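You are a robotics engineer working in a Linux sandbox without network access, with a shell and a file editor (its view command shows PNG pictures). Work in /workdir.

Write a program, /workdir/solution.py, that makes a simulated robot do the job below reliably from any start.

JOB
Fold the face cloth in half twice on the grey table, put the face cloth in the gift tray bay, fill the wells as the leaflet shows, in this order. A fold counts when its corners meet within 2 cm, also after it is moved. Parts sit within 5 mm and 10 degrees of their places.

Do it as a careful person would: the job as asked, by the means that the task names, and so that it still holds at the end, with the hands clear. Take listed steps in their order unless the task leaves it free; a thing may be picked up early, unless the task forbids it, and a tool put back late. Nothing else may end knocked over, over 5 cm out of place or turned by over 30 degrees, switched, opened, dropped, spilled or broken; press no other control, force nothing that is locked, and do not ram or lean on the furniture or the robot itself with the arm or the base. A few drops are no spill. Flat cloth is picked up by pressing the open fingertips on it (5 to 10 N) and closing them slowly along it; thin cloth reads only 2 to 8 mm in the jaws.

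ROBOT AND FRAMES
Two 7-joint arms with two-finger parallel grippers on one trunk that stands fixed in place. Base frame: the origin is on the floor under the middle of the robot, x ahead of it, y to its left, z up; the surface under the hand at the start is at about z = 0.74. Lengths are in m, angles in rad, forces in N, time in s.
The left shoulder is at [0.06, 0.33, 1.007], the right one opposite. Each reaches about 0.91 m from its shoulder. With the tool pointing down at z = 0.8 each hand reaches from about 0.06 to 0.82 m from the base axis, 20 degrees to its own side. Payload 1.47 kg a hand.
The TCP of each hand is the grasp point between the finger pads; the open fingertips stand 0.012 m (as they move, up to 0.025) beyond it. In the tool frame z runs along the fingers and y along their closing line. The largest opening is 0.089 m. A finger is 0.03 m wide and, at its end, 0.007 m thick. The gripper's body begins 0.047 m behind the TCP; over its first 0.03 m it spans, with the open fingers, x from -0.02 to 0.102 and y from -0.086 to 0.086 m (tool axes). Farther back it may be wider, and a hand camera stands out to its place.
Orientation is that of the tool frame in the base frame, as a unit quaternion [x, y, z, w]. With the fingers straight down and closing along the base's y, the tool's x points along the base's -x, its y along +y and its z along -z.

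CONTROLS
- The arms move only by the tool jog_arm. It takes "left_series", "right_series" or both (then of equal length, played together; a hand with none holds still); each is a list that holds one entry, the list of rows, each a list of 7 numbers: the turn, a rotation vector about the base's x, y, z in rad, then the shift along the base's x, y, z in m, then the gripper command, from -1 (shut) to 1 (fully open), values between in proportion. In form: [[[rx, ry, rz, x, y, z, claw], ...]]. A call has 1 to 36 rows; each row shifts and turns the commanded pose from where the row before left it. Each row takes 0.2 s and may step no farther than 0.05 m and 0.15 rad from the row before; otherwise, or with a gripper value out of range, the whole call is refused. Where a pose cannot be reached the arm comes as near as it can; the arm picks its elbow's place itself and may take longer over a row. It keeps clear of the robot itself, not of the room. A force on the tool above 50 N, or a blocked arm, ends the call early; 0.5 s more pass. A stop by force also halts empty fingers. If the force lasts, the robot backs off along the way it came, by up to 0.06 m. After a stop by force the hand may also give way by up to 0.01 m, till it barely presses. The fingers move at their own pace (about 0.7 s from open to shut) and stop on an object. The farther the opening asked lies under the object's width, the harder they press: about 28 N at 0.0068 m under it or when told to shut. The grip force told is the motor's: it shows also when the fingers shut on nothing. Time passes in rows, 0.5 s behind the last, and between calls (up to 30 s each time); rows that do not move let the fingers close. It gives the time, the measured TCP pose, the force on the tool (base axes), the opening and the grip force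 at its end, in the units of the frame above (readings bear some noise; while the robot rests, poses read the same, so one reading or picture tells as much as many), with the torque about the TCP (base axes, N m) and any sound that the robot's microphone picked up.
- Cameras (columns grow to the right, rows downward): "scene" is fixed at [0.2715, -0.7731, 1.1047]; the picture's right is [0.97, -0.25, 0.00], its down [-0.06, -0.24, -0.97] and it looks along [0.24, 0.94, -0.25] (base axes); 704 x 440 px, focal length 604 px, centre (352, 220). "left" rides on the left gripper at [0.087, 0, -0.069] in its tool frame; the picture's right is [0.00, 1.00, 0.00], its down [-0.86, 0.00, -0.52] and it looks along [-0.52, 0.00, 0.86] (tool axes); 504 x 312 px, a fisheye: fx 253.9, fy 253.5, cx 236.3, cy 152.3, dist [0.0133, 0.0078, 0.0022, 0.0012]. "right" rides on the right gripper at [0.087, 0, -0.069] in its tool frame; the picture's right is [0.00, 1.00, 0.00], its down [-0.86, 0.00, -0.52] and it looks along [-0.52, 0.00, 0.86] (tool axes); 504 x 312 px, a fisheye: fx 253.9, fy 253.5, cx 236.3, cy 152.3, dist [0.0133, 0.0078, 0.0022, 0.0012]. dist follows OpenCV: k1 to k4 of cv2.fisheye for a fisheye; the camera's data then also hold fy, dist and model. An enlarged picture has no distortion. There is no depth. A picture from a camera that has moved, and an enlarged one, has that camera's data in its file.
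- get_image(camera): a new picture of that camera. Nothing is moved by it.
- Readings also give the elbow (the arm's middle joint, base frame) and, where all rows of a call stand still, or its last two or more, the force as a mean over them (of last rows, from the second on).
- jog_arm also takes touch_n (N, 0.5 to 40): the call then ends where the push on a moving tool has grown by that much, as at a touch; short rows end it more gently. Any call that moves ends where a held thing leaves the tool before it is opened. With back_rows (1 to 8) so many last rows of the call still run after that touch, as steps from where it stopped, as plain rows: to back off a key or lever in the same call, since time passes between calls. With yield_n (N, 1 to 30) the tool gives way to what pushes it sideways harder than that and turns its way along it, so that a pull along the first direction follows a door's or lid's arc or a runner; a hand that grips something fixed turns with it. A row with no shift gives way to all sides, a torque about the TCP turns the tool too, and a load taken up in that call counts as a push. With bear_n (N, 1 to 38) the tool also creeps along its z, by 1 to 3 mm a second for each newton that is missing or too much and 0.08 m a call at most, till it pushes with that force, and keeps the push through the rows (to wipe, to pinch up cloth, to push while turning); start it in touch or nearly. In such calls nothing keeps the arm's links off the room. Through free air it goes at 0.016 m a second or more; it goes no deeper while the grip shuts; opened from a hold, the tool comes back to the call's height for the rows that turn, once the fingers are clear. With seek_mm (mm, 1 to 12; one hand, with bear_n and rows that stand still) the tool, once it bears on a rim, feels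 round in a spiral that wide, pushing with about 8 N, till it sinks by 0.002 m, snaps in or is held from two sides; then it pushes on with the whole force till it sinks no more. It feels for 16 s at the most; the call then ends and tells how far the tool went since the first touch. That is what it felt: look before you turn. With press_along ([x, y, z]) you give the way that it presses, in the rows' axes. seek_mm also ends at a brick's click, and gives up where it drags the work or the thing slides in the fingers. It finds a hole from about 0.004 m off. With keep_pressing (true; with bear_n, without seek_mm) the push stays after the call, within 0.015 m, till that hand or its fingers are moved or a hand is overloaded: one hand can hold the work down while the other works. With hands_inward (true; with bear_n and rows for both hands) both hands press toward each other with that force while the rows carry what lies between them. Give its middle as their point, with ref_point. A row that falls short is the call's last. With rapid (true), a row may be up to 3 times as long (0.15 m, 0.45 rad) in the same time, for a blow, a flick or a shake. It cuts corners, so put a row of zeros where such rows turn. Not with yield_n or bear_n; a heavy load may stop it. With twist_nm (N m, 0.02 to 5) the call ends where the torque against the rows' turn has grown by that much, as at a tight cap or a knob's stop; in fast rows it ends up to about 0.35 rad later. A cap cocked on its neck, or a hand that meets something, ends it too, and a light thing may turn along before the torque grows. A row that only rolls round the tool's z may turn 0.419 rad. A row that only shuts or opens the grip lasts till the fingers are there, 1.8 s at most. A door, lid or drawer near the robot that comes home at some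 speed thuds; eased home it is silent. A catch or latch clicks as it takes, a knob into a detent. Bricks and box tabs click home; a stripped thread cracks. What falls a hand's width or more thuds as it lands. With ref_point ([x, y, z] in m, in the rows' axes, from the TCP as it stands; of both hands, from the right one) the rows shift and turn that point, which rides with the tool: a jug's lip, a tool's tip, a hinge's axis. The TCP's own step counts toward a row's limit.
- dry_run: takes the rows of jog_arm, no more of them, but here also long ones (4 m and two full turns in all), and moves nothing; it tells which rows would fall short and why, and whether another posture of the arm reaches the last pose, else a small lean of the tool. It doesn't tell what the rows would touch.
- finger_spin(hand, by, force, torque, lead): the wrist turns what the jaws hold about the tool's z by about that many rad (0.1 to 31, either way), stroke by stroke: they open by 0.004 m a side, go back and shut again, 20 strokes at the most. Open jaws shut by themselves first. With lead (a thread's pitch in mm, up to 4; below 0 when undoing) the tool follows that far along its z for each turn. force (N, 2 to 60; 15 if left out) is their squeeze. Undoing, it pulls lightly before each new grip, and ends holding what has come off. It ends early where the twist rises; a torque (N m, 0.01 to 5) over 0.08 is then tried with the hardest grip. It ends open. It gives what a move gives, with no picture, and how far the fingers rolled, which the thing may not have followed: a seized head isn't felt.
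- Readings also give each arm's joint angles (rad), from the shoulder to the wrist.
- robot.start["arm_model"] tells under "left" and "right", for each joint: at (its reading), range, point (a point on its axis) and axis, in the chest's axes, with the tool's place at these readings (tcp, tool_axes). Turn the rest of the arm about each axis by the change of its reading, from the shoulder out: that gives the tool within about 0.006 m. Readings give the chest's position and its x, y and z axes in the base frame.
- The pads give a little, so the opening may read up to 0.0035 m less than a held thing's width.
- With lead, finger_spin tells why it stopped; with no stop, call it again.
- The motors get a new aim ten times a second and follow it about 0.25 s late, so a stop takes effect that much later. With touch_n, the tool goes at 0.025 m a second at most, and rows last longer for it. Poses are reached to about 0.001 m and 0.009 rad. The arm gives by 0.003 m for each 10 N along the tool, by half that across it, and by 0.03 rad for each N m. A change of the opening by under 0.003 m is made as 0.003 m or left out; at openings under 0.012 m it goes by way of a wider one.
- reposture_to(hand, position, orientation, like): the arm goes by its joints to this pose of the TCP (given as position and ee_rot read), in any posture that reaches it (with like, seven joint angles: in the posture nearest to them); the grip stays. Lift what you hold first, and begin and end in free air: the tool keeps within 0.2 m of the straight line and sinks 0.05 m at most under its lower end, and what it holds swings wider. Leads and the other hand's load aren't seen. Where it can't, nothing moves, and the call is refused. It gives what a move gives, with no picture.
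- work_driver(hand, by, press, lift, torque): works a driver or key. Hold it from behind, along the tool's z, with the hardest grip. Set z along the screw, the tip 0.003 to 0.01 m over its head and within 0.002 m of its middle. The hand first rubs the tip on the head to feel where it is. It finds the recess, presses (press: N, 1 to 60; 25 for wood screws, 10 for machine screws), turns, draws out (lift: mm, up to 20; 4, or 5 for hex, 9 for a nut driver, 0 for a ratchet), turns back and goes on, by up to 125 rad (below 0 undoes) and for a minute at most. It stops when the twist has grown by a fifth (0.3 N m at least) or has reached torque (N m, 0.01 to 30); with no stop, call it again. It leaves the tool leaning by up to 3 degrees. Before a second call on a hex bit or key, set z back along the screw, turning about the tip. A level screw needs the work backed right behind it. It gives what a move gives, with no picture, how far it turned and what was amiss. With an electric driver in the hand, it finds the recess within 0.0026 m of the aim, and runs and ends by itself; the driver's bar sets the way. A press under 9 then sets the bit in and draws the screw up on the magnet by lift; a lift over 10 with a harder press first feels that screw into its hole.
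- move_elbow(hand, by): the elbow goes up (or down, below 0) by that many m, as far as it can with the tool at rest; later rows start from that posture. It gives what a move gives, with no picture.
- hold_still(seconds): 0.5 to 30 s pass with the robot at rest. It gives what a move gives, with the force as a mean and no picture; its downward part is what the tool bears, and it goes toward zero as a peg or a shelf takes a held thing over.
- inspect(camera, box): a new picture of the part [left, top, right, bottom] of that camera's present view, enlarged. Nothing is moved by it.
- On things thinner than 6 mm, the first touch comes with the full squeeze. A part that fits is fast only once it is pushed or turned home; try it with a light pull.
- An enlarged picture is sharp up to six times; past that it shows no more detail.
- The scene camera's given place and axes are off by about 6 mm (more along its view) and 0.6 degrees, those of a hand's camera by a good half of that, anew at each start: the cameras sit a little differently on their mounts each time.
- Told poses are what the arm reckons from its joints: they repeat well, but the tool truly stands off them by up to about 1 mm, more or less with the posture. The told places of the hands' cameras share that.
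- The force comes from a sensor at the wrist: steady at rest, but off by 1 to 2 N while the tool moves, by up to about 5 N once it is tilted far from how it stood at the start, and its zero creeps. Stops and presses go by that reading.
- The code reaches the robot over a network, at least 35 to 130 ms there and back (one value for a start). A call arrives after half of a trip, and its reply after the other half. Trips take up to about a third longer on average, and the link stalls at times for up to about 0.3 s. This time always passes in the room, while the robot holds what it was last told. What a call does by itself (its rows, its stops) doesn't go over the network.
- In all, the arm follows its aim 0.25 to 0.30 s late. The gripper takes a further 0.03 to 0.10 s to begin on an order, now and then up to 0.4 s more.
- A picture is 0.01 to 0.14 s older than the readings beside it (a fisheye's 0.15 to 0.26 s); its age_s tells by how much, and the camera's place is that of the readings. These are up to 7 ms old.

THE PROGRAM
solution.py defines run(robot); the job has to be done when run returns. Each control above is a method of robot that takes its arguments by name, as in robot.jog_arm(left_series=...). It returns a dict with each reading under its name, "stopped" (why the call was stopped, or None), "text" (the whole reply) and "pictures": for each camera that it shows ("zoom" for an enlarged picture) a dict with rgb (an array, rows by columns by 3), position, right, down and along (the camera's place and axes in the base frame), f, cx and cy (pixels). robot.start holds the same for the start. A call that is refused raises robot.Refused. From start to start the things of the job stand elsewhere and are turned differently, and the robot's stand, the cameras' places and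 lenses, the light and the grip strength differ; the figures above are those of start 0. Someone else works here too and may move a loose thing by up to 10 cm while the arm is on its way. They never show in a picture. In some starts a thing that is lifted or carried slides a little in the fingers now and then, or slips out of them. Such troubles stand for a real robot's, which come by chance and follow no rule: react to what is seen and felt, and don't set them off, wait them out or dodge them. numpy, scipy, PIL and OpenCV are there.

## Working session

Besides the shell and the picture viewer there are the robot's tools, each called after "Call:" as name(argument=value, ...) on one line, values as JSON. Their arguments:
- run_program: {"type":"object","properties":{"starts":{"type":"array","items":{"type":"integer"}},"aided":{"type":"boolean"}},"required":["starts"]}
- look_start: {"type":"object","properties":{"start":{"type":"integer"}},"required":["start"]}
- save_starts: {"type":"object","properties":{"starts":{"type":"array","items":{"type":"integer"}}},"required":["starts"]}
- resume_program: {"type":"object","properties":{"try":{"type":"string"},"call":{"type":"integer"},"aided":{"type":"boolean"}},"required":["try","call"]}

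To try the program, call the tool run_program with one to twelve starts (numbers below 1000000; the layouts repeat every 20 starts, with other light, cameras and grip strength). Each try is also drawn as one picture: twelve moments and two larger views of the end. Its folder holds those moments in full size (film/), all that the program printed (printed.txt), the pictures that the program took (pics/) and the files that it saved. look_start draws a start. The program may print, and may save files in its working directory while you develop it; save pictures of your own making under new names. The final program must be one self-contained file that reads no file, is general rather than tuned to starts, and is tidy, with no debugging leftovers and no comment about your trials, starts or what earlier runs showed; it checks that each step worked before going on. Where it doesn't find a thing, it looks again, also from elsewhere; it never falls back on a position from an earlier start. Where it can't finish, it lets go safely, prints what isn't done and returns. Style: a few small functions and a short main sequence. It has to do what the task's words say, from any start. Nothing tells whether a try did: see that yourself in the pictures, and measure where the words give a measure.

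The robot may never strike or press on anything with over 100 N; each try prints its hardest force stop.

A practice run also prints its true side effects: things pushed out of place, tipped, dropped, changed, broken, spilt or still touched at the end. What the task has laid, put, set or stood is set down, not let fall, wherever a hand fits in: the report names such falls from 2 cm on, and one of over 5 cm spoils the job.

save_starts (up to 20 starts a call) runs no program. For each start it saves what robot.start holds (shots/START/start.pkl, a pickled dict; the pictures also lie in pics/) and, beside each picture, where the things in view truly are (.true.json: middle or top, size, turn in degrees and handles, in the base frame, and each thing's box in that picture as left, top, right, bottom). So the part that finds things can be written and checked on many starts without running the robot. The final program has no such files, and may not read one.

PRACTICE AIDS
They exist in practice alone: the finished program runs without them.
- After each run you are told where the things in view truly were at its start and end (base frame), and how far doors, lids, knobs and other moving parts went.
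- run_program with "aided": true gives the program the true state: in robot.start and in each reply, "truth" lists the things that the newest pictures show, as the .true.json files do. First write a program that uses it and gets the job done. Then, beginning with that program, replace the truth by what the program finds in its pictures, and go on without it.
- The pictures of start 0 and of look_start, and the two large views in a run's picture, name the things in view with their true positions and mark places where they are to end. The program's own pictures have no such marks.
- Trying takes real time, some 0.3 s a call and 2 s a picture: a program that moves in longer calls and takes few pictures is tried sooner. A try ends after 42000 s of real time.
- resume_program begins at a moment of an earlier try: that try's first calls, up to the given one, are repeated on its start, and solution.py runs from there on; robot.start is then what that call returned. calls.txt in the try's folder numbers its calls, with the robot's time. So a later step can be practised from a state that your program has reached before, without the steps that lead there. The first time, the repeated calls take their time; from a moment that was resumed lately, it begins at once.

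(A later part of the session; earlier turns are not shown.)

Call:
run_program(starts=[23,25,21,28,31,39,47,30,32,36,26,29], aided=true)

```text
start 23: the program ran to its end; ended at 152 s after 99 calls; force stops 0; side effects: none; picture: runs/018_start23/film.png
truly, at the start (base frame, m): face cloth middle [0.61, 0.384, 0.76], its own corners [[0.626, 0.457, 0.743], [0.554, 0.394, 0.743], [0.586, 0.242, 0.743], [0.712, 0.444, 0.744]], 36% lying open; grey table top [0.759, 0.361, 0.74], turned -90.0 degrees; gift tray bay top [0.676, 0.14, 0.744], turned -90.0 degrees; yellow guest soap middle [0.463, 0.241, 0.752], turned -67.0 degrees; orange guest soap middle [0.444, -0.084, 0.752], turned -134.0 degrees; red guest soap middle [0.509, 0.167, 0.752], turned 169.0 degrees; purple guest soap middle [0.524, 0.06, 0.752], turned 170.0 degrees; blue guest soap middle [0.428, 0.052, 0.752], turned -47.0 degrees; green guest soap middle [0.528, 0.244, 0.752], turned -91.0 degrees; bath oil vial middle [0.411, 0.139, 0.774], turned 178.0 degrees; bath oil vial middle [0.436, -0.019, 0.774], turned 98.0 degrees; lip balm stick middle [0.4, 0.233, 0.772], turned -170.0 degrees; lip balm stick middle [0.442, 0.181, 0.772], turned -96.0 degrees; lip balm stick middle [0.479, -0.018, 0.772], turned 16.0 degrees; yellow soap strip middle [0.649, -0.186, 0.747], turned -1.0 degrees; gift tray middle [0.676, 0.063, 0.752], turned -90.0 degrees
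truly, at the end (base frame, m): face cloth middle [0.679, 0.132, 0.758], its own corners [[0.734, 0.18, 0.747], [0.738, 0.193, 0.769], [0.738, 0.203, 0.76], [0.738, 0.19, 0.754]], 26% lying open; grey table top [0.759, 0.361, 0.74], turned -90.0 degrees; gift tray bay top [0.676, 0.14, 0.744], turned -90.0 degrees; yellow guest soap middle [0.463, 0.241, 0.752], turned -67.0 degrees; orange guest soap middle [0.444, -0.084, 0.752], turned -134.0 degrees; red guest soap middle [0.509, 0.167, 0.752], turned 169.0 degrees; purple guest soap middle [0.524, 0.06, 0.752], turned 170.0 degrees; blue guest soap middle [0.428, 0.052, 0.752], turned -47.0 degrees; green guest soap middle [0.528, 0.244, 0.752], turned -91.0 degrees; bath oil vial middle [0.411, 0.139, 0.774], turned 178.0 degrees; bath oil vial middle [0.436, -0.019, 0.774], turned 98.0 degrees; lip balm stick middle [0.464, 0.114, 0.772], turned -170.0 degrees; lip balm stick middle [0.442, 0.181, 0.772], turned -96.0 degrees; lip balm stick middle [0.479, -0.018, 0.772], turned 16.0 degrees; gift tray middle [0.676, 0.063, 0.752], turned -90.0 degrees; gift leaflet middle [0.903, 0.093, 0.873], turned -88.0 degrees

start 25: the program ran to its end; ended at 134 s after 91 calls; force stops 0; side effects: none; picture: runs/018_start25/film.png
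truly, at the start (base frame, m): face cloth middle [0.66, 0.334, 0.76], its own corners [[0.676, 0.407, 0.743], [0.604, 0.344, 0.743], [0.636, 0.193, 0.743], [0.762, 0.394, 0.744]], 36% lying open; grey table top [0.809, 0.311, 0.74], turned -90.0 degrees; gift tray bay top [0.726, 0.091, 0.744], turned -90.0 degrees; yellow guest soap middle [0.448, 0.199, 0.752], turned -61.0 degrees; orange guest soap middle [0.483, 0.058, 0.752], turned 109.0 degrees; red guest soap middle [0.527, 0.186, 0.752], turned 51.0 degrees; purple guest soap middle [0.5, -0.133, 0.752], turned 105.0 degrees; blue guest soap middle [0.58, 0.029, 0.752], turned -26.0 degrees; green guest soap middle [0.569, -0.047, 0.752], turned -19.0 degrees; bath oil vial middle [0.53, 0.118, 0.774], turned -94.0 degrees; bath oil vial middle [0.505, -0.079, 0.774], turned -17.0 degrees; lip balm stick middle [0.487, 0.116, 0.772], turned -113.0 degrees; lip balm stick middle [0.557, -0.124, 0.772], turned 95.0 degrees; lip balm stick middle [0.505, -0.008, 0.772], turned 20.0 degrees; yellow soap strip middle [0.699, -0.236, 0.747], turned -1.0 degrees; purple soap strip middle [0.699, -0.279, 0.747], turned 0.0 degrees
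truly, at the end (base frame, m): face cloth middle [0.734, 0.1, 0.757], its own corners [[0.76, 0.121, 0.749], [0.793, 0.159, 0.768], [0.794, 0.171, 0.753], [0.794, 0.164, 0.747]], 27% lying open; grey table top [0.809, 0.311, 0.74], turned -90.0 degrees; gift tray bay top [0.726, 0.091, 0.744], turned -90.0 degrees; yellow guest soap middle [0.448, 0.199, 0.752], turned -61.0 degrees; orange guest soap middle [0.483, 0.058, 0.752], turned 109.0 degrees; red guest soap middle [0.527, 0.186, 0.752], turned 51.0 degrees; purple guest soap middle [0.5, -0.133, 0.752], turned 105.0 degrees; blue guest soap middle [0.58, 0.029, 0.752], turned -26.0 degrees; green guest soap middle [0.569, -0.047, 0.752], turned -19.0 degrees; bath oil vial middle [0.53, 0.118, 0.774], turned -94.0 degrees; bath oil vial middle [0.505, -0.079, 0.774], turned -17.0 degrees; lip balm stick middle [0.487, 0.116, 0.772], turned -113.0 degrees; lip balm stick middle [0.557, -0.124, 0.772], turned 95.0 degrees; lip balm stick middle [0.505, -0.008, 0.772], turned 20.0 degrees; gift tray middle [0.726, 0.013, 0.752], turned -90.0 degrees; gift leaflet middle [0.987, 0.08, 0.873], turned -101.0 degrees

start 21: the program ran to its end; ended at 136 s after 91 calls; force stops 0; side effects: none; picture: runs/018_start21/film.png
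truly, at the start (base frame, m): face cloth middle [0.66, 0.234, 0.76], its own corners [[0.676, 0.307, 0.743], [0.604, 0.244, 0.743], [0.636, 0.093, 0.743], [0.762, 0.294, 0.744]], 36% lying open; grey table top [0.809, 0.211, 0.74], turned -90.0 degrees; gift tray bay top [0.726, -0.009, 0.744], turned -90.0 degrees; yellow guest soap middle [0.579, 0.034, 0.752], turned 156.0 degrees; orange guest soap middle [0.525, -0.276, 0.752], turned 79.0 degrees; red guest soap middle [0.568, 0.101, 0.752], turned -31.0 degrees; purple guest soap middle [0.497, 0.105, 0.752], turned -23.0 degrees; blue guest soap middle [0.516, -0.14, 0.752], turned 87.0 degrees; green guest soap middle [0.54, -0.044, 0.752], turned -143.0 degrees; bath oil vial middle [0.569, -0.222, 0.774], turned 165.0 degrees; bath oil vial middle [0.47, -0.245, 0.774], turned 148.0 degrees; lip balm stick middle [0.568, -0.128, 0.772], turned 81.0 degrees; lip balm stick middle [0.463, -0.183, 0.772], turned -126.0 degrees; lip balm stick middle [0.463, -0.071, 0.772], turned 82.0 degrees; yellow soap strip middle [0.699, -0.336, 0.747], turned -1.0 degrees; purple soap strip middle [0.699, -0.379, 0.747], turned 0.0 degrees
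truly, at the end (base frame, m): face cloth middle [0.728, -0.009, 0.757], its own corners [[0.762, 0.036, 0.747], [0.785, 0.049, 0.768], [0.783, 0.063, 0.757], [0.783, 0.054, 0.751]], 25% lying open; grey table top [0.809, 0.211, 0.74], turned -90.0 degrees; gift tray bay top [0.726, -0.009, 0.744], turned -90.0 degrees; yellow guest soap middle [0.579, 0.034, 0.752], turned 156.0 degrees; orange guest soap middle [0.525, -0.276, 0.752], turned 79.0 degrees; red guest soap middle [0.568, 0.101, 0.752], turned -31.0 degrees; purple guest soap middle [0.497, 0.105, 0.752], turned -23.0 degrees; blue guest soap middle [0.516, -0.14, 0.752], turned 87.0 degrees; green guest soap middle [0.54, -0.044, 0.752], turned -143.0 degrees; bath oil vial middle [0.569, -0.222, 0.774], turned 165.0 degrees; bath oil vial middle [0.47, -0.245, 0.774], turned 148.0 degrees; lip balm stick middle [0.568, -0.128, 0.772], turned 81.0 degrees; lip balm stick middle [0.463, -0.183, 0.772], turned -126.0 degrees; lip balm stick middle [0.463, -0.071, 0.772], turned 82.0 degrees; gift tray middle [0.726, -0.087, 0.752], turned -90.0 degrees; gift leaflet middle [0.965, 0.047, 0.873], turned -85.0 degrees

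start 28: the program ran to its end; ended at 163 s after 99 calls; force stops 0; side effects: none; picture: runs/018_start28/film.png
truly, at the start (base frame, m): face cloth middle [0.61, 0.234, 0.76], its own corners [[0.626, 0.307, 0.743], [0.554, 0.244, 0.743], [0.586, 0.093, 0.743], [0.712, 0.294, 0.744]], 36% lying open; grey table top [0.759, 0.211, 0.74], turned -90.0 degrees; gift tray bay top [0.676, -0.009, 0.744], turned -90.0 degrees; yellow guest soap middle [0.492, 0.019, 0.752], turned 163.0 degrees; orange guest soap middle [0.412, -0.001, 0.752], turned 79.0 degrees; red guest soap middle [0.521, 0.103, 0.752], turned 167.0 degrees; purple guest soap middle [0.441, -0.249, 0.752], turned -121.0 degrees; blue guest soap middle [0.433, -0.171, 0.752], turned -123.0 degrees; green guest soap middle [0.484, -0.107, 0.752], turned 81.0 degrees; bath oil vial middle [0.405, 0.172, 0.774], turned -11.0 degrees; bath oil vial middle [0.512, -0.037, 0.774], turned -44.0 degrees; lip balm stick middle [0.521, -0.229, 0.772], turned -156.0 degrees; lip balm stick middle [0.533, -0.104, 0.772], turned 28.0 degrees; lip balm stick middle [0.427, -0.096, 0.772], turned 53.0 degrees; gift tray middle [0.676, -0.087, 0.752], turned -90.0 degrees; yellow soap strip middle [0.649, -0.336, 0.747], turned -1.0 degrees
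truly, at the end (base frame, m): face cloth middle [0.681, -0.005, 0.76], its own corners [[0.718, 0.021, 0.747], [0.721, 0.057, 0.758], [0.731, 0.066, 0.753], [0.727, 0.059, 0.747]], 25% lying open; grey table top [0.759, 0.211, 0.74], turned -90.0 degrees; gift tray bay top [0.676, -0.009, 0.744], turned -90.0 degrees; yellow guest soap middle [0.492, 0.019, 0.752], turned 163.0 degrees; orange guest soap middle [0.412, -0.001, 0.752], turned 79.0 degrees; red guest soap middle [0.521, 0.103, 0.752], turned 167.0 degrees; purple guest soap middle [0.441, -0.249, 0.752], turned -121.0 degrees; blue guest soap middle [0.433, -0.171, 0.752], turned -123.0 degrees; green guest soap middle [0.484, -0.107, 0.752], turned 81.0 degrees; bath oil vial middle [0.415, 0.064, 0.774], turned -10.0 degrees; bath oil vial middle [0.512, -0.037, 0.774], turned -44.0 degrees; lip balm stick middle [0.521, -0.229, 0.772], turned -156.0 degrees; lip balm stick middle [0.533, -0.104, 0.772], turned 28.0 degrees; lip balm stick middle [0.427, -0.096, 0.772], turned 53.0 degrees; gift tray middle [0.676, -0.087, 0.752], turned -90.0 degrees; orange soap strip middle [0.649, -0.466, 0.747], turned -1.0 degrees

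start 31: the program ran to its end; ended at 152 s after 99 calls; force stops 0; side effects: none; picture: runs/018_start31/film.png
truly, at the start (base frame, m): face cloth middle [0.56, 0.234, 0.76], its own corners [[0.576, 0.307, 0.743], [0.504, 0.244, 0.743], [0.536, 0.093, 0.743], [0.662, 0.294, 0.744]], 36% lying open; grey table top [0.709, 0.211, 0.74], turned -90.0 degrees; gift tray bay top [0.626, -0.009, 0.744], turned -90.0 degrees; yellow guest soap middle [0.476, -0.032, 0.752], turned 1.0 degrees; orange guest soap middle [0.385, 0.022, 0.752], turned 155.0 degrees; red guest soap middle [0.362, 0.19, 0.752], turned -159.0 degrees; purple guest soap middle [0.472, 0.07, 0.752], turned 50.0 degrees; blue guest soap middle [0.411, -0.241, 0.752], turned -146.0 degrees; green guest soap middle [0.41, -0.069, 0.752], turned -4.0 degrees; bath oil vial middle [0.474, -0.231, 0.774], turned -50.0 degrees; bath oil vial middle [0.38, -0.131, 0.774], turned 3.0 degrees; lip balm stick middle [0.484, -0.185, 0.772], turned 3.0 degrees; lip balm stick middle [0.369, -0.178, 0.772], turned 106.0 degrees; lip balm stick middle [0.411, -0.175, 0.772], turned 35.0 degrees; yellow soap strip middle [0.599, -0.336, 0.747], turned -1.0 degrees; purple soap strip middle [0.599, -0.38, 0.747], turned 0.0 degrees
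truly, at the end (base frame, m): face cloth middle [0.63, -0.013, 0.759], its own corners [[0.648, 0.024, 0.747], [0.687, 0.037, 0.766], [0.691, 0.046, 0.753], [0.691, 0.056, 0.749]], 26% lying open; grey table top [0.709, 0.211, 0.74], turned -90.0 degrees; gift tray bay top [0.626, -0.009, 0.744], turned -90.0 degrees; yellow guest soap middle [0.476, -0.032, 0.752], turned 1.0 degrees; orange guest soap middle [0.385, 0.022, 0.752], turned 155.0 degrees; red guest soap middle [0.468, -0.096, 0.752], turned -158.0 degrees; purple guest soap middle [0.472, 0.07, 0.752], turned 50.0 degrees; blue guest soap middle [0.411, -0.241, 0.752], turned -146.0 degrees; green guest soap middle [0.41, -0.069, 0.752], turned -4.0 degrees; bath oil vial middle [0.474, -0.231, 0.774], turned -50.0 degrees; bath oil vial middle [0.38, -0.131, 0.774], turned 3.0 degrees; lip balm stick middle [0.484, -0.185, 0.772], turned 3.0 degrees; lip balm stick middle [0.369, -0.178, 0.772], turned 106.0 degrees; lip balm stick middle [0.411, -0.175, 0.772], turned 35.0 degrees; gift tray middle [0.626, -0.087, 0.752], turned -90.0 degrees; orange soap strip middle [0.599, -0.467, 0.747], turned -1.0 degrees

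start 39: the program ran to its end; ended at 169 s after 107 calls; force stops 0; side effects: none; picture: runs/018_start39/film.png
truly, at the start (base frame, m): face cloth middle [0.56, 0.334, 0.76], its own corners [[0.576, 0.407, 0.743], [0.504, 0.344, 0.743], [0.536, 0.192, 0.743], [0.662, 0.394, 0.744]], 36% lying open; grey table top [0.709, 0.311, 0.74], turned -90.0 degrees; gift tray bay top [0.626, 0.09, 0.744], turned -90.0 degrees; yellow guest soap middle [0.464, 0.094, 0.752], turned 76.0 degrees; orange guest soap middle [0.403, 0.067, 0.752], turned 85.0 degrees; red guest soap middle [0.362, 0.191, 0.752], turned -151.0 degrees; purple guest soap middle [0.487, -0.084, 0.752], turned 104.0 degrees; blue guest soap middle [0.343, -0.005, 0.752], turned 61.0 degrees; green guest soap middle [0.427, -0.013, 0.752], turned 97.0 degrees; bath oil vial middle [0.379, 0.122, 0.774], turned 147.0 degrees; bath oil vial middle [0.364, -0.104, 0.774], turned 82.0 degrees; lip balm stick middle [0.451, 0.15, 0.772], turned -87.0 degrees; lip balm stick middle [0.476, 0.302, 0.772], turned -79.0 degrees; lip balm stick middle [0.458, 0.202, 0.772], turned -67.0 degrees; yellow soap strip middle [0.599, -0.236, 0.747], turned -1.0 degrees; gift tray middle [0.626, 0.013, 0.752], turned -90.0 degrees
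truly, at the end (base frame, m): face cloth middle [0.63, 0.091, 0.756], its own corners [[0.69, 0.155, 0.747], [0.686, 0.139, 0.768], [0.687, 0.147, 0.76], [0.693, 0.162, 0.757]], 27% lying open; grey table top [0.709, 0.311, 0.74], turned -90.0 degrees; gift tray bay top [0.626, 0.09, 0.744], turned -90.0 degrees; yellow guest soap middle [0.464, 0.094, 0.752], turned 76.0 degrees; orange guest soap middle [0.403, 0.067, 0.752], turned 85.0 degrees; red guest soap middle [0.362, 0.191, 0.752], turned -151.0 degrees; purple guest soap middle [0.487, -0.084, 0.752], turned 104.0 degrees; blue guest soap middle [0.343, -0.005, 0.752], turned 61.0 degrees; green guest soap middle [0.427, -0.013, 0.752], turned 97.0 degrees; bath oil vial middle [0.379, 0.122, 0.774], turned 147.0 degrees; bath oil vial middle [0.364, -0.104, 0.774], turned 82.0 degrees; lip balm stick middle [0.451, 0.15, 0.772], turned -87.0 degrees; lip balm stick middle [0.421, -0.079, 0.772], turned -79.0 degrees; lip balm stick middle [0.479, 0.028, 0.772], turned -68.0 degrees; gift tray middle [0.626, 0.013, 0.752], turned -90.0 degrees; red soap strip middle [0.599, -0.454, 0.747], turned 1.0 degrees

start 47: the program ran to its end; ended at 133 s after 91 calls; force stops 0; side effects: none; picture: runs/018_start47/film.png
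truly, at the start (base frame, m): face cloth middle [0.56, 0.284, 0.76], its own corners [[0.576, 0.357, 0.743], [0.504, 0.294, 0.743], [0.536, 0.143, 0.743], [0.662, 0.344, 0.744]], 36% lying open; grey table top [0.709, 0.261, 0.74], turned -90.0 degrees; gift tray bay top [0.626, 0.041, 0.744], turned -90.0 degrees; yellow guest soap middle [0.475, 0.143, 0.752], turned -92.0 degrees; orange guest soap middle [0.374, -0.003, 0.752], turned -148.0 degrees; red guest soap middle [0.407, 0.144, 0.752], turned 48.0 degrees; purple guest soap middle [0.473, -0.158, 0.752], turned 107.0 degrees; blue guest soap middle [0.41, -0.125, 0.752], turned 88.0 degrees; green guest soap middle [0.479, 0.007, 0.752], turned 90.0 degrees; bath oil vial middle [0.424, 0.071, 0.774], turned -85.0 degrees; bath oil vial middle [0.365, -0.183, 0.774], turned 40.0 degrees; lip balm stick middle [0.459, -0.042, 0.772], turned 154.0 degrees; lip balm stick middle [0.43, 0.016, 0.772], turned -109.0 degrees; lip balm stick middle [0.4, -0.076, 0.772], turned 54.0 degrees; gift tray middle [0.626, -0.037, 0.752], turned -90.0 degrees; yellow soap strip middle [0.599, -0.286, 0.747], turned -1.0 degrees
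truly, at the end (base frame, m): face cloth middle [0.625, 0.039, 0.759], its own corners [[0.648, 0.079, 0.747], [0.684, 0.089, 0.772], [0.689, 0.099, 0.761], [0.678, 0.107, 0.747]], 25% lying open; grey table top [0.709, 0.261, 0.74], turned -90.0 degrees; gift tray bay top [0.626, 0.041, 0.744], turned -90.0 degrees; yellow guest soap middle [0.475, 0.143, 0.752], turned -92.0 degrees; orange guest soap middle [0.374, -0.003, 0.752], turned -148.0 degrees; red guest soap middle [0.407, 0.144, 0.752], turned 48.0 degrees; purple guest soap middle [0.473, -0.158, 0.752], turned 107.0 degrees; blue guest soap middle [0.41, -0.125, 0.752], turned 88.0 degrees; green guest soap middle [0.479, 0.007, 0.752], turned 90.0 degrees; bath oil vial middle [0.424, 0.071, 0.774], turned -85.0 degrees; bath oil vial middle [0.365, -0.183, 0.774], turned 40.0 degrees; lip balm stick middle [0.459, -0.042, 0.772], turned 154.0 degrees; lip balm stick middle [0.43, 0.016, 0.772], turned -109.0 degrees; lip balm stick middle [0.4, -0.076, 0.772], turned 54.0 degrees; gift tray middle [0.626, -0.037, 0.752], turned -90.0 degrees; blue soap strip middle [0.599, -0.46, 0.747], turned 0.0 degrees

start 30: the program ran to its end; ended at 162 s after 107 calls; force stops 0; side effects: none; picture: runs/018_start30/film.png
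truly, at the start (base frame, m): face cloth middle [0.51, 0.234, 0.76], its own corners [[0.526, 0.307, 0.743], [0.454, 0.244, 0.743], [0.486, 0.093, 0.743], [0.612, 0.294, 0.744]], 36% lying open; grey table top [0.659, 0.211, 0.74], turned -90.0 degrees; gift tray bay top [0.576, -0.009, 0.744], turned -90.0 degrees; yellow guest soap middle [0.422, 0.025, 0.752], turned 76.0 degrees; orange guest soap middle [0.343, 0.006, 0.752], turned -145.0 degrees; red guest soap middle [0.357, 0.084, 0.752], turned 97.0 degrees; purple guest soap middle [0.422, -0.217, 0.752], turned -167.0 degrees; blue guest soap middle [0.359, -0.186, 0.752], turned 91.0 degrees; green guest soap middle [0.365, -0.107, 0.752], turned 85.0 degrees; bath oil vial middle [0.442, 0.105, 0.774], turned 73.0 degrees; bath oil vial middle [0.405, -0.052, 0.774], turned -52.0 degrees; lip balm stick middle [0.307, 0.151, 0.772], turned 24.0 degrees; lip balm stick middle [0.305, -0.262, 0.772], turned 177.0 degrees; lip balm stick middle [0.303, -0.137, 0.772], turned -89.0 degrees; yellow soap strip middle [0.549, -0.336, 0.747], turned -1.0 degrees; purple soap strip middle [0.549, -0.38, 0.747], turned 0.0 degrees
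truly, at the end (base frame, m): face cloth middle [0.571, -0.01, 0.758], its own corners [[0.619, 0.056, 0.748], [0.62, 0.038, 0.769], [0.634, 0.053, 0.763], [0.627, 0.063, 0.758]], 26% lying open; grey table top [0.659, 0.211, 0.74], turned -90.0 degrees; gift tray bay top [0.576, -0.009, 0.744], turned -90.0 degrees; yellow guest soap middle [0.422, 0.025, 0.752], turned 76.0 degrees; orange guest soap middle [0.343, 0.006, 0.752], turned -145.0 degrees; red guest soap middle [0.357, 0.084, 0.752], turned 97.0 degrees; purple guest soap middle [0.422, -0.217, 0.752], turned -167.0 degrees; blue guest soap middle [0.359, -0.186, 0.752], turned 91.0 degrees; green guest soap middle [0.365, -0.107, 0.752], turned 85.0 degrees; bath oil vial middle [0.322, -0.054, 0.774], turned 72.0 degrees; bath oil vial middle [0.405, -0.052, 0.774], turned -52.0 degrees; lip balm stick middle [0.439, -0.107, 0.772], turned 27.0 degrees; lip balm stick middle [0.305, -0.262, 0.772], turned 177.0 degrees; lip balm stick middle [0.303, -0.137, 0.772], turned -89.0 degrees; gift tray middle [0.576, -0.087, 0.752], turned -90.0 degrees; orange soap strip middle [0.549, -0.467, 0.747], turned -1.0 degrees

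start 32: the program ran to its end; ended at 163 s after 99 calls; force stops 0; side effects: none; picture: runs/018_start32/film.png
truly, at the start (base frame, m): face cloth middle [0.56, 0.234, 0.76], its own corners [[0.576, 0.307, 0.743], [0.504, 0.244, 0.743], [0.536, 0.093, 0.743], [0.662, 0.294, 0.744]], 36% lying open; grey table top [0.709, 0.211, 0.74], turned -90.0 degrees; gift tray bay top [0.626, -0.009, 0.744], turned -90.0 degrees; yellow guest soap middle [0.473, 0.093, 0.752], turned 48.0 degrees; orange guest soap middle [0.435, -0.038, 0.752], turned 85.0 degrees; red guest soap middle [0.399, 0.079, 0.752], turned 90.0 degrees; purple guest soap middle [0.446, 0.02, 0.752], turned 174.0 degrees; blue guest soap middle [0.392, -0.149, 0.752], turned -87.0 degrees; green guest soap middle [0.478, -0.152, 0.752], turned 115.0 degrees; bath oil vial middle [0.363, -0.008, 0.774], turned 147.0 degrees; bath oil vial middle [0.445, -0.232, 0.774], turned -108.0 degrees; lip balm stick middle [0.351, 0.077, 0.772], turned -33.0 degrees; lip balm stick middle [0.378, -0.235, 0.772], turned -155.0 degrees; lip balm stick middle [0.362, -0.101, 0.772], turned 166.0 degrees; yellow soap strip middle [0.599, -0.336, 0.747], turned -1.0 degrees; gift tray middle [0.626, -0.087, 0.752], turned -90.0 degrees
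truly, at the end (base frame, m): face cloth middle [0.624, -0.008, 0.756], its own corners [[0.682, 0.038, 0.747], [0.684, 0.046, 0.771], [0.686, 0.059, 0.764], [0.689, 0.051, 0.758]], 27% lying open; grey table top [0.709, 0.211, 0.74], turned -90.0 degrees; gift tray bay top [0.626, -0.009, 0.744], turned -90.0 degrees; yellow guest soap middle [0.473, 0.093, 0.752], turned 48.0 degrees; orange guest soap middle [0.435, -0.038, 0.752], turned 85.0 degrees; red guest soap middle [0.399, 0.079, 0.752], turned 90.0 degrees; purple guest soap middle [0.446, 0.02, 0.752], turned 174.0 degrees; blue guest soap middle [0.392, -0.149, 0.752], turned -87.0 degrees; green guest soap middle [0.478, -0.152, 0.752], turned 115.0 degrees; bath oil vial middle [0.363, -0.008, 0.774], turned 147.0 degrees; bath oil vial middle [0.445, -0.232, 0.774], turned -108.0 degrees; lip balm stick middle [0.478, -0.087, 0.772], turned -33.0 degrees; lip balm stick middle [0.378, -0.235, 0.772], turned -155.0 degrees; lip balm stick middle [0.362, -0.101, 0.772], turned 166.0 degrees; gift tray middle [0.626, -0.087, 0.752], turned -90.0 degrees; orange soap strip middle [0.599, -0.467, 0.747], turned -1.0 degrees

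start 36: the program ran to its end; ended at 133 s after 91 calls; force stops 0; side effects: none; picture: runs/018_start36/film.png
truly, at the start (base frame, m): face cloth middle [0.51, 0.334, 0.76], its own corners [[0.526, 0.407, 0.743], [0.454, 0.344, 0.743], [0.486, 0.192, 0.743], [0.612, 0.394, 0.744]], 36% lying open; grey table top [0.659, 0.311, 0.74], turned -90.0 degrees; gift tray bay top [0.576, 0.09, 0.744], turned -90.0 degrees; yellow guest soap middle [0.423, 0.161, 0.752], turned -26.0 degrees; orange guest soap middle [0.419, 0.073, 0.752], turned 154.0 degrees; red guest soap middle [0.346, 0.123, 0.752], turned 100.0 degrees; purple guest soap middle [0.43, -0.136, 0.752], turned 94.0 degrees; blue guest soap middle [0.327, -0.055, 0.752], turned -40.0 degrees; green guest soap middle [0.329, -0.129, 0.752], turned -83.0 degrees; bath oil vial middle [0.3, 0.176, 0.774], turned -124.0 degrees; bath oil vial middle [0.441, -0.059, 0.774], turned -50.0 degrees; lip balm stick middle [0.385, -0.019, 0.772], turned 168.0 degrees; lip balm stick middle [0.363, 0.037, 0.772], turned -24.0 degrees; lip balm stick middle [0.313, 0.002, 0.772], turned -119.0 degrees; gift tray middle [0.576, 0.013, 0.752], turned -90.0 degrees; yellow soap strip middle [0.549, -0.236, 0.747], turned -1.0 degrees
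truly, at the end (base frame, m): face cloth middle [0.578, 0.099, 0.757], its own corners [[0.603, 0.109, 0.748], [0.632, 0.154, 0.766], [0.637, 0.165, 0.754], [0.647, 0.158, 0.75]], 27% lying open; grey table top [0.659, 0.311, 0.74], turned -90.0 degrees; gift tray bay top [0.576, 0.09, 0.744], turned -90.0 degrees; yellow guest soap middle [0.423, 0.161, 0.752], turned -26.0 degrees; orange guest soap middle [0.419, 0.073, 0.752], turned 154.0 degrees; red guest soap middle [0.346, 0.123, 0.752], turned 100.0 degrees; purple guest soap middle [0.43, -0.136, 0.752], turned 94.0 degrees; blue guest soap middle [0.327, -0.055, 0.752], turned -40.0 degrees; green guest soap middle [0.329, -0.129, 0.752], turned -83.0 degrees; bath oil vial middle [0.3, 0.176, 0.774], turned -124.0 degrees; bath oil vial middle [0.441, -0.059, 0.774], turned -50.0 degrees; lip balm stick middle [0.385, -0.019, 0.772], turned 168.0 degrees; lip balm stick middle [0.363, 0.037, 0.772], turned -24.0 degrees; lip balm stick middle [0.313, 0.002, 0.772], turned -119.0 degrees; gift tray middle [0.576, 0.013, 0.752], turned -90.0 degrees; red soap strip middle [0.549, -0.454, 0.747], turned 1.0 degrees

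start 26: the program ran to its end; ended at 148 s after 99 calls; force stops 0; side effects: none; picture: runs/018_start26/film.png
truly, at the start (base frame, m): face cloth middle [0.66, 0.334, 0.76], its own corners [[0.676, 0.407, 0.743], [0.604, 0.344, 0.743], [0.636, 0.192, 0.743], [0.762, 0.394, 0.744]], 36% lying open; grey table top [0.809, 0.311, 0.74], turned -90.0 degrees; gift tray bay top [0.726, 0.09, 0.744], turned -90.0 degrees; yellow guest soap middle [0.476, 0.134, 0.752], turned 97.0 degrees; orange guest soap middle [0.54, 0.046, 0.752], turned -81.0 degrees; red guest soap middle [0.571, 0.127, 0.752], turned -24.0 degrees; purple guest soap middle [0.586, -0.137, 0.752], turned -163.0 degrees; blue guest soap middle [0.459, -0.031, 0.752], turned 6.0 degrees; green guest soap middle [0.557, -0.02, 0.752], turned -103.0 degrees; bath oil vial middle [0.53, -0.085, 0.774], turned 2.0 degrees; bath oil vial middle [0.457, -0.142, 0.774], turned 156.0 degrees; lip balm stick middle [0.555, 0.197, 0.772], turned 36.0 degrees; lip balm stick middle [0.511, -0.165, 0.772], turned -50.0 degrees; lip balm stick middle [0.462, 0.083, 0.772], turned -50.0 degrees; yellow soap strip middle [0.699, -0.236, 0.747], turned -1.0 degrees; gift tray middle [0.726, 0.013, 0.752], turned -90.0 degrees
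truly, at the end (base frame, m): face cloth middle [0.726, 0.094, 0.757], its own corners [[0.774, 0.146, 0.747], [0.768, 0.156, 0.765], [0.785, 0.165, 0.765], [0.782, 0.161, 0.756]], 26% lying open; grey table top [0.809, 0.311, 0.74], turned -90.0 degrees; gift tray bay top [0.726, 0.09, 0.744], turned -90.0 degrees; yellow guest soap middle [0.476, 0.134, 0.752], turned 97.0 degrees; orange guest soap middle [0.54, 0.046, 0.752], turned -81.0 degrees; red guest soap middle [0.571, 0.127, 0.752], turned -24.0 degrees; purple guest soap middle [0.586, -0.137, 0.752], turned -163.0 degrees; blue guest soap middle [0.459, -0.031, 0.752], turned 6.0 degrees; green guest soap middle [0.557, -0.02, 0.752], turned -103.0 degrees; bath oil vial middle [0.53, -0.085, 0.774], turned 2.0 degrees; bath oil vial middle [0.457, -0.142, 0.774], turned 156.0 degrees; lip balm stick middle [0.525, 0.168, 0.772], turned 36.0 degrees; lip balm stick middle [0.511, -0.165, 0.772], turned -50.0 degrees; lip balm stick middle [0.462, 0.083, 0.772], turned -50.0 degrees; gift tray middle [0.726, 0.013, 0.752], turned -90.0 degrees; red soap strip middle [0.699, -0.454, 0.747], turned 1.0 degrees

start 29: the program ran to its end; ended at 174 s after 107 calls; force stops 0; side effects: none; picture: runs/018_start29/film.png
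truly, at the start (base frame, m): face cloth middle [0.56, 0.284, 0.76], its own corners [[0.576, 0.357, 0.743], [0.504, 0.294, 0.743], [0.536, 0.143, 0.743], [0.662, 0.344, 0.744]], 36% lying open; grey table top [0.709, 0.261, 0.74], turned -90.0 degrees; gift tray bay top [0.626, 0.041, 0.744], turned -90.0 degrees; yellow guest soap middle [0.485, 0.047, 0.752], turned 71.0 degrees; orange guest soap middle [0.379, -0.011, 0.752], turned -50.0 degrees; red guest soap middle [0.346, 0.123, 0.752], turned 153.0 degrees; purple guest soap middle [0.48, -0.149, 0.752], turned -2.0 degrees; blue guest soap middle [0.412, -0.16, 0.752], turned 104.0 degrees; green guest soap middle [0.423, -0.085, 0.752], turned -86.0 degrees; bath oil vial middle [0.419, 0.132, 0.774], turned 90.0 degrees; bath oil vial middle [0.351, -0.117, 0.774], turned -85.0 degrees; lip balm stick middle [0.486, 0.152, 0.772], turned -148.0 degrees; lip balm stick middle [0.472, 0.104, 0.772], turned -137.0 degrees; lip balm stick middle [0.478, -0.075, 0.772], turned 31.0 degrees; gift tray middle [0.626, -0.037, 0.752], turned -90.0 degrees; yellow soap strip middle [0.599, -0.286, 0.747], turned -1.0 degrees
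truly, at the end (base frame, m): face cloth middle [0.627, 0.042, 0.758], its own corners [[0.677, 0.085, 0.747], [0.683, 0.101, 0.767], [0.694, 0.11, 0.758], [0.689, 0.098, 0.751]], 27% lying open; grey table top [0.709, 0.261, 0.74], turned -90.0 degrees; gift tray bay top [0.626, 0.041, 0.744], turned -90.0 degrees; yellow guest soap middle [0.485, 0.047, 0.752], turned 71.0 degrees; orange guest soap middle [0.379, -0.011, 0.752], turned -50.0 degrees; red guest soap middle [0.346, 0.123, 0.752], turned 153.0 degrees; purple guest soap middle [0.48, -0.149, 0.752], turned -2.0 degrees; blue guest soap middle [0.412, -0.16, 0.752], turned 104.0 degrees; green guest soap middle [0.423, -0.085, 0.752], turned -86.0 degrees; bath oil vial middle [0.415, 0.115, 0.774], turned 90.0 degrees; bath oil vial middle [0.351, -0.117, 0.774], turned -85.0 degrees; lip balm stick middle [0.421, 0.055, 0.772], turned -148.0 degrees; lip balm stick middle [0.472, 0.104, 0.772], turned -137.0 degrees; lip balm stick middle [0.478, -0.075, 0.772], turned 31.0 degrees; gift tray middle [0.626, -0.037, 0.752], turned -90.0 degrees; blue soap strip middle [0.599, -0.46, 0.747], turned 0.0 degrees
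```

```bash
cd /workdir; cat > lg.sh <<'EOF'
r=$1; shift; for s in "$@"; do echo "== $s $(head -1 runs/${r}_start$s/log.txt | cut -c9-)"; sed -n '/first_fold  -> True/,$p' runs/${r}_start$s/log.txt | grep -v "can_take\|take_corners\|as_patch\|!!\|first_fold" | sed 's/^ *//; s/open //; s/SPREAD/S/; s/ t[0-9.]* l / /; s/ left / /; s/ 0\.[0-9]* top / ^/; s/  */ /g' ; done
EOF
sh lg.sh 018 23 25 21 28 31 39 47 30 32 36 26 29
```

```text
== 23 ('R', 0.042, 0.028, 0.065, 0.028, 0, 0)
pic 61 -227,259,4 -225,-18,3 -227,-10,11 -232,261,9 ^21
mv 67 w8.8 tip[-284 8 6] | -226,244,4 -236,-25,3 -229,-19,9 -230,246,9 ^27 
mv 69 w8.5 tip[-291 201 25] | at -231,210: 5,33,4 -8,-39,27 1,-29,32 2,36,11 S 75/77 ^50 
pic 72 at -228,252: 3,-8,4 -2,1,23 -1,10,16 0,-5,12 S 18/22 ^34
pic 80 at -230,256: 3,-8,4 -1,1,23 -1,10,16 0,-5,12 S 18/22 ^35
mv 86 w18.5 tip[-273 212 12] | at -253,227: 2,-7,1 0,2,15 -1,10,3 -1,-4,3 S 17/17 ^47 
mv 88 w17.9 tip[ -89 -224 137] | at -71,-214: -3,-12,113 4,5,128 1,10,117 -2,-4,116 S 22/23 ^171 
mv 90 w17.9 tip[ -55 -192 40] | at -38,-182: -3,-12,15 5,5,30 1,10,19 -2,-4,18 S 22/24 ^73 
mv 92 w17.9 tip[ -51 -190 30] | at -33,-180: -3,-11,7 4,5,20 1,10,9 -2,-4,8 S 21/21 ^64 
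mv 94 w17.9 tip[ -50 -189 20] | at -31,-178: -2,-11,6 3,5,17 0,10,7 -1,-2,6 S 21/21 ^56 STOP
pic 98 at -22,-170: -3,-11,7 1,2,29 1,12,20 1,-1,14 S 23/26 ^39
bay off [ 2. -3.]
== 25 ('R', 0.042, 0.028, 0.065, 0.028, 0, 0)
pic 53 -229,263,3 -228,-13,3 -222,-4,7 -235,262,9 ^21
mv 59 w10.7 tip[-283 15 7] | -227,250,3 -240,-14,3 -228,-12,10 -232,249,9 ^22 
mv 61 w10.4 tip[-291 199 26] | at -233,214: 6,37,3 -10,-40,26 3,-31,34 2,36,9 S 78/81 ^54 
pic 64 at -230,254: 4,-2,4 -6,-3,23 -1,7,18 2,-2,11 S 11/21 ^40
pic 72 at -239,280: 4,-2,3 -5,-4,23 -2,6,18 2,-2,12 S 10/22 ^38
mv 78 w19.7 tip[-277 225 14] | at -258,250: 4,-1,2 -4,-4,15 -1,6,13 3,-1,6 S 10/15 ^50 
mv 80 w18.8 tip[ -90 -222 138] | at -73,-208: -4,-11,101 2,3,126 2,8,114 1,-1,107 S 19/29 ^171 
mv 82 w18.8 tip[ -56 -191 42] | at -40,-178: -7,-13,7 2,4,30 2,9,17 1,-1,11 S 23/29 ^75 
mv 84 w18.8 tip[ -53 -187 33] | at -37,-174: -10,-17,6 2,4,21 3,10,10 4,4,7 S 29/30 ^67 
mv 86 w18.8 tip[ -52 -188 21] | at -34,-173: -12,-18,6 1,3,17 4,11,12 5,5,7 S 33/33 ^56 STOP
pic 90 at -24,-157: -25,-33,9 8,5,28 9,17,13 9,10,7 S 60/60 ^38
bay off [9. 6.]
== 21 ('S', 0.042, 0.028, 0.065, 0.028, 0, 0)
pic 53 -229,259,4 -214,-17,3 -213,-10,10 -238,258,9 ^20
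mv 59 w8.8 tip[-275 6 7] | -229,246,4 -227,-25,3 -220,-22,4 -238,245,9 ^26 
mv 61 w8.5 tip[-294 192 25] | at -237,206: 8,40,4 -7,-42,28 0,-37,30 -1,39,9 S 83/86 ^49 
pic 64 at -233,249: 5,-3,4 -3,-3,24 -1,9,19 -2,-4,9 S 13/21 ^35
pic 72 at -236,255: 5,-2,4 -1,-4,24 0,9,19 -2,-4,9 S 13/20 ^36
mv 78 w18.7 tip[-265 194 16] | at -251,222: 4,-3,2 -2,-3,17 0,8,13 -3,-4,6 S 12/16 ^50 
mv 80 w18.4 tip[ -81 -232 140] | at -70,-215: -5,-11,100 6,3,123 4,9,107 -4,-1,107 S 21/29 ^173 
mv 82 w18.4 tip[ -47 -201 45] | at -37,-185: -8,-13,7 7,4,27 5,9,11 -3,-1,11 S 25/30 ^77 
mv 84 w18.4 tip[ -44 -197 35] | at -32,-178: -10,-11,7 6,1,17 6,10,7 -3,-1,7 S 26/26 ^68 
mv 86 w18.4 tip[ -43 -197 23] | at -31,-176: -11,-15,6 7,2,17 6,11,10 -2,0,6 S 31/31 ^59 STOP
pic 90 at -31,-160: -16,-15,7 7,-2,28 5,12,17 5,3,11 S 34/35 ^40
bay off [ 1. -1.]
== 28 ('S', 0.042, 0.028, 0.065, 0.028, 0, 0)
pic 61 -225,266,3 -210,-12,3 -197,4,3 -226,272,14 ^20
mv 67 w8.8 tip[-262 11 7] | -222,250,3 -220,-20,3 -204,-9,7 -223,255,14 ^25 
mv 69 w8.4 tip[-283 209 25] | at -225,222: 3,28,3 -15,-43,27 9,-19,36 3,33,15 S 78/79 ^55 
pic 72 at -223,256: 2,-7,3 -10,2,25 5,6,22 2,-1,14 S 15/26 ^41
pic 80 at -223,260: 1,-7,3 -8,1,25 4,6,21 2,-1,13 S 13/25 ^41
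mv 86 w17.6 tip[-260 213 14] | at -246,231: 1,-7,1 -6,2,9 2,6,8 1,-1,4 S 13/14 ^48 
mv 88 w17.6 tip[ -88 -223 139] | at -80,-208: -6,-9,110 -1,5,130 6,6,116 1,0,115 S 19/24 ^174 
mv 90 w17.2 tip[ -53 -192 42] | at -45,-177: -6,-9,12 -1,4,33 6,6,19 2,0,17 S 19/25 ^76 
mv 92 w17.2 tip[ -51 -189 32] | at -42,-174: -7,-11,6 -1,5,23 6,6,9 1,0,8 S 21/24 ^66 
mv 94 w17.2 tip[ -50 -190 22] | at -39,-174: -4,-16,6 -3,4,15 5,9,11 1,3,6 S 26/27 ^56 STOP
pic 98 at -35,-160: -6,-30,7 -3,6,18 7,15,13 3,8,7 S 46/47 ^44
bay off [8. 8.]
== 31 ('R', 0.036, 0.021, 0.058, 0.028, 10, 0)
pic 61 -214,263,3 -210,-13,3 -205,-2,7 -214,269,16 ^20
mv 67 w8.8 tip[-266 7 7] | -212,256,3 -217,-16,3 -206,-11,3 -212,261,16 ^22 
mv 69 w8.8 tip[-274 216 25] | at -216,234: 5,23,3 -12,-38,41 5,-13,45 4,28,16 S 67/73 ^55 
pic 72 at -213,259: 1,3,3 -4,-10,25 2,-2,22 0,8,17 S 18/26 ^39
pic 80 at -212,255: 1,4,3 -4,-10,25 2,-2,22 0,9,17 S 19/26 ^39
mv 86 w17.2 tip[-254 214 13] | at -233,230: -1,2,2 -3,-10,9 2,-3,8 1,9,6 S 19/19 ^47 
mv 88 w16.9 tip[ -89 -223 137] | at -74,-213: -8,-5,103 2,-4,130 4,1,121 3,8,106 S 17/28 ^170 
mv 90 w16.9 tip[ -54 -191 41] | at -40,-182: -9,-6,7 3,-3,33 4,2,24 4,8,8 S 19/28 ^72 
mv 92 w16.9 tip[ -50 -186 30] | at -36,-178: -13,-9,6 3,-3,24 4,3,15 8,11,7 S 29/29 ^64 
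mv 94 w16.9 tip[ -49 -187 20] | at -34,-178: -17,-10,6 3,-4,15 5,3,11 11,12,8 S 35/35 ^54 STOP
pic 98 at -30,-170: -31,-17,7 8,-4,26 12,5,13 12,15,9 S 53/53 ^41
bay off [ 5. -1.]
== 39 ('R', 0.036, 0.021, 0.058, 0.028, 10, 0)
pic 69 -227,258,4 -223,-18,3 -211,-9,5 -227,262,10 ^20
mv 75 w9.0 tip[-274 1 6] | -226,250,4 -230,-20,6 -213,-18,8 -226,253,10 ^21 
mv 77 w8.6 tip[-287 203 26] | at -229,224: 5,27,4 -14,-42,36 5,-15,47 4,31,10 S 75/79 ^60 
pic 80 at -226,246: 2,7,3 -7,-12,26 2,-3,23 2,10,11 S 23/31 ^40
pic 88 at -224,242: 1,6,3 -7,-12,25 2,-2,22 3,10,12 S 24/29 ^39
mv 94 w17.5 tip[-266 198 13] | at -248,215: 1,5,2 -5,-11,9 2,-2,8 4,9,8 S 21/21 ^49 
mv 96 w17.2 tip[ -88 -224 136] | at -74,-212: -3,0,98 -2,-8,131 2,0,121 2,8,101 S 16/34 ^172 
mv 98 w17.2 tip[ -54 -194 40] | at -39,-180: -1,1,7 -4,-8,35 1,0,26 4,9,7 S 18/33 ^75 
mv 100 w16.8 tip[ -53 -189 31] | at -33,-173: 2,3,7 -7,-11,26 -2,-3,18 7,10,12 S 25/28 ^66 
mv 102 w16.8 tip[ -51 -189 20] | at -31,-174: 4,5,6 -8,-11,17 -3,-3,15 8,10,14 S 26/26 ^57 STOP
pic 106 at -20,-160: 1,4,7 -3,-12,28 -2,-4,20 4,11,17 S 24/26 ^37
bay off [3. 3.]
== 47 ('S', 0.036, 0.021, 0.058, 0.028, 10, 0)
pic 53 -223,254,3 -207,-23,3 -197,-10,3 -226,258,9 ^21
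mv 59 w8.4 tip[-260 -8 6] | -222,245,3 -216,-30,4 -202,-21,5 -224,249,9 ^22 
mv 61 w8.0 tip[-278 198 26] | at -225,220: 3,25,3 -12,-41,41 6,-12,51 2,29,9 S 71/78 ^58 
pic 64 at -221,246: 0,4,3 -6,-10,24 5,-3,24 0,9,9 S 19/25 ^42
pic 72 at -218,243: -1,5,3 -4,-11,24 4,-3,23 -1,9,9 S 20/26 ^41
mv 78 w16.8 tip[-257 196 13] | at -240,216: -2,4,2 -3,-9,10 6,-2,8 -2,9,9 S 18/18 ^47 
mv 80 w16.4 tip[ -91 -223 136] | at -81,-209: -10,-4,98 3,-4,128 9,2,112 -2,6,98 S 19/32 ^170 
mv 82 w16.4 tip[ -57 -193 41] | at -48,-180: -11,-5,7 4,-3,32 11,3,16 -3,6,7 S 23/29 ^74 
mv 84 w16.4 tip[ -54 -188 31] | at -46,-178: -13,-10,7 6,1,23 13,6,8 -5,4,6 S 30/30 ^65 
mv 86 w16.4 tip[ -52 -188 21] | at -44,-177: -13,-11,6 6,0,17 14,7,8 -5,4,6 S 32/32 ^56 STOP
pic 90 at -34,-168: -27,-14,7 9,-4,32 14,6,21 3,14,7 S 45/47 ^44
bay off [ 1. -1.]
== 30 ('S', 0.036, 0.021, 0.058, 0.028, 10, 0)
pic 69 -231,266,3 -213,-11,3 -203,1,3 -230,269,9 ^21
mv 75 w8.7 tip[-268 3 6] | -229,255,4 -219,-19,3 -205,-10,4 -228,258,10 ^23 
mv 77 w8.5 tip[-284 210 25] | at -228,231: -1,25,4 -11,-40,39 11,-13,47 0,28,10 S 68/74 ^55 
pic 80 at -226,254: -3,6,3 -5,-12,28 9,-2,27 -1,9,11 S 21/30 ^41
pic 88 at -224,252: -4,6,3 -3,-11,27 8,-2,25 -1,9,12 S 20/29 ^40
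mv 94 w17.3 tip[-260 206 12] | at -245,225: -5,4,2 -2,-10,9 8,-2,6 0,8,7 S 18/18 ^46 
mv 96 w16.8 tip[ -91 -224 137] | at -80,-208: -9,0,107 1,-6,131 7,0,119 2,7,111 S 16/26 ^172 
mv 98 w16.8 tip[ -57 -192 40] | at -46,-178: -9,0,10 1,-6,34 7,1,22 2,7,14 S 16/26 ^74 
mv 100 w16.8 tip[ -55 -188 30] | at -42,-172: -8,0,7 0,-7,25 7,0,13 3,8,7 S 15/23 ^66 
mv 102 w16.3 tip[ -54 -188 20] | at -39,-171: -7,0,6 -2,-8,16 6,0,10 3,8,8 S 16/18 ^56 STOP
pic 106 at -34,-158: -6,3,8 -5,-15,29 9,0,23 2,10,18 S 25/28 ^51
bay off [ 0. -0.]
== 32 ('S', 0.046, 0.03, 0.067, 0.026, 0, 0.012)
pic 61 -224,259,4 -212,-17,3 -206,-6,5 -228,265,11 ^23
mv 67 w9.6 tip[-255 8 6] | -219,242,4 -217,-16,3 -209,-14,19 -223,247,12 ^27 
mv 69 w8.9 tip[-271 196 23] | at -224,212: 5,30,4 -9,-40,25 5,-25,38 1,35,12 S 75/76 ^51 
pic 72 at -222,244: 5,-4,4 -7,-3,29 0,7,28 1,2,12 S 12/27 ^42
pic 80 at -222,250: 4,-5,3 -6,-4,24 -1,8,21 3,0,14 S 13/23 ^42
mv 86 w18.5 tip[-261 203 13] | at -244,221: 4,-6,2 -4,-2,11 -1,8,9 3,1,5 S 14/16 ^46 
mv 88 w18.2 tip[ -90 -223 137] | at -76,-211: -4,-12,107 1,2,127 1,9,113 3,0,110 S 21/24 ^171 
mv 90 w18.2 tip[ -56 -192 40] | at -42,-180: -4,-11,9 0,2,29 1,9,15 2,1,12 S 20/24 ^73 
mv 92 w18.2 tip[ -54 -189 30] | at -38,-175: -4,-12,7 -1,1,20 1,9,8 3,1,7 S 21/21 ^65 
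mv 94 w18.2 tip[ -52 -189 20] | at -36,-174: -4,-11,6 -2,0,16 3,10,12 4,2,6 S 22/22 ^54 STOP
pic 98 at -24,-162: -3,-11,7 -1,-3,31 1,10,24 4,2,18 S 21/27 ^36
bay off [-1. -0.]
== 36 ('S', 0.046, 0.03, 0.067, 0.026, 0, 0.012)
pic 53 -231,257,3 -218,-18,3 -205,-9,3 -230,255,14 ^21
mv 59 w11.3 tip[-258 8 6] | -225,243,3 -219,-7,3 -212,-12,13 -224,241,14 ^24 
mv 61 w10.9 tip[-276 192 24] | at -228,210: 3,33,3 -9,-34,24 3,-31,33 5,31,14 S 68/71 ^67 
pic 64 at -229,246: 5,-1,3 -12,-4,23 1,9,20 7,-2,16 S 19/26 ^45
pic 72 at -231,255: 5,-1,3 -11,-5,23 0,9,20 7,-3,16 S 18/25 ^43
mv 78 w19.1 tip[-267 205 13] | at -251,226: 5,-2,2 -11,-5,10 -1,8,12 8,-1,8 S 19/19 ^47 
mv 80 w18.3 tip[ -89 -223 137] | at -76,-209: -4,-10,101 -6,2,129 1,7,111 7,1,108 S 17/30 ^170 
mv 82 w18.3 tip[ -57 -191 41] | at -45,-178: -5,-11,7 -4,3,32 2,7,13 8,1,9 S 19/28 ^72 
mv 84 w18.3 tip[ -54 -188 30] | at -41,-174: -9,-18,6 -5,2,23 4,10,7 10,4,7 S 30/30 ^62 
mv 86 w18.3 tip[ -52 -188 21] | at -38,-173: -10,-18,6 -7,0,16 5,12,13 11,6,8 S 33/34 ^54 STOP
pic 90 at -29,-164: -27,-38,8 2,7,26 7,18,14 17,11,10 S 65/65 ^36
bay off [4. 6.]
== 26 ('S', 0.046, 0.03, 0.067, 0.032, 0, -0.01)
pic 61 -222,263,4 -213,-15,3 -202,-1,3 -222,268,10 ^22
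mv 67 w8.8 tip[-273 11 6] | -221,247,4 -225,-24,3 -205,-15,3 -221,252,10 ^25 
mv 69 w8.8 tip[-289 200 29] | at -223,212: 3,34,4 -14,-43,27 7,-31,33 4,39,10 S 83/85 ^58 
pic 72 at -220,254: 2,-5,3 -13,-2,25 6,5,24 4,0,11 S 20/26 ^42
pic 80 at -220,260: 1,-5,3 -10,-2,25 5,6,23 4,1,11 S 17/24 ^42
mv 86 w18.8 tip[-258 214 13] | at -244,233: 1,-6,1 -9,-1,8 3,6,12 3,0,6 S 13/16 ^46 
mv 88 w18.4 tip[ -90 -222 138] | at -81,-209: -4,-9,107 -3,3,128 7,7,114 0,0,108 S 19/24 ^171 
mv 90 w18.4 tip[ -57 -192 42] | at -48,-179: -4,-9,12 -3,3,33 8,7,18 1,0,13 S 20/24 ^74 
mv 92 w18.4 tip[ -54 -188 31] | at -45,-175: -5,-11,6 -3,2,22 7,8,10 2,2,7 S 22/22 ^65 
mv 94 w18.4 tip[ -53 -188 21] | at -42,-172: -4,-12,6 -4,0,15 7,9,12 2,3,6 S 23/24 ^54 STOP
pic 98 at -32,-154: -3,-11,7 -9,-1,25 8,8,25 5,4,16 S 21/28 ^42
bay off [5. 4.]
== 29 ('S', 0.046, 0.03, 0.067, 0.032, 0, -0.01)
pic 69 -228,259,4 -203,-13,3 -191,-2,3 -227,262,10 ^21
mv 75 w11.3 tip[-268 7 7] | -230,245,4 -214,-20,3 -193,-14,3 -229,249,10 ^22 
mv 77 w10.8 tip[-294 194 29] | at -227,214: -3,31,3 -8,-39,28 12,-27,36 -2,35,11 S 74/76 ^49 
pic 80 at -230,256: 1,-6,3 -8,0,23 5,10,19 3,-2,11 S 16/22 ^42
pic 88 at -229,257: 0,-7,3 -8,-1,23 4,10,19 3,-3,11 S 17/23 ^42
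mv 94 w18.9 tip[-264 211 12] | at -252,226: -1,-8,1 -5,2,8 5,10,3 1,-5,3 S 18/19 ^46 
mv 96 w17.9 tip[ -90 -224 136] | at -79,-213: -5,-10,115 -2,4,128 6,11,115 1,-4,115 S 23/23 ^168 
mv 98 w17.9 tip[ -56 -192 41] | at -45,-180: -5,-11,19 -2,4,33 6,10,18 0,-4,19 S 23/23 ^72 
mv 100 w17.9 tip[ -52 -189 30] | at -41,-178: -5,-10,8 -2,4,22 6,10,8 0,-4,8 S 22/22 ^62 
mv 102 w17.9 tip[ -51 -189 21] | at -39,-176: -4,-12,6 -3,3,14 5,12,7 1,-3,6 S 25/25 ^55 STOP
pic 106 at -23,-162: -9,-14,7 -3,2,27 8,11,18 3,-1,11 S 30/32 ^43
bay off [5. 2.]
```

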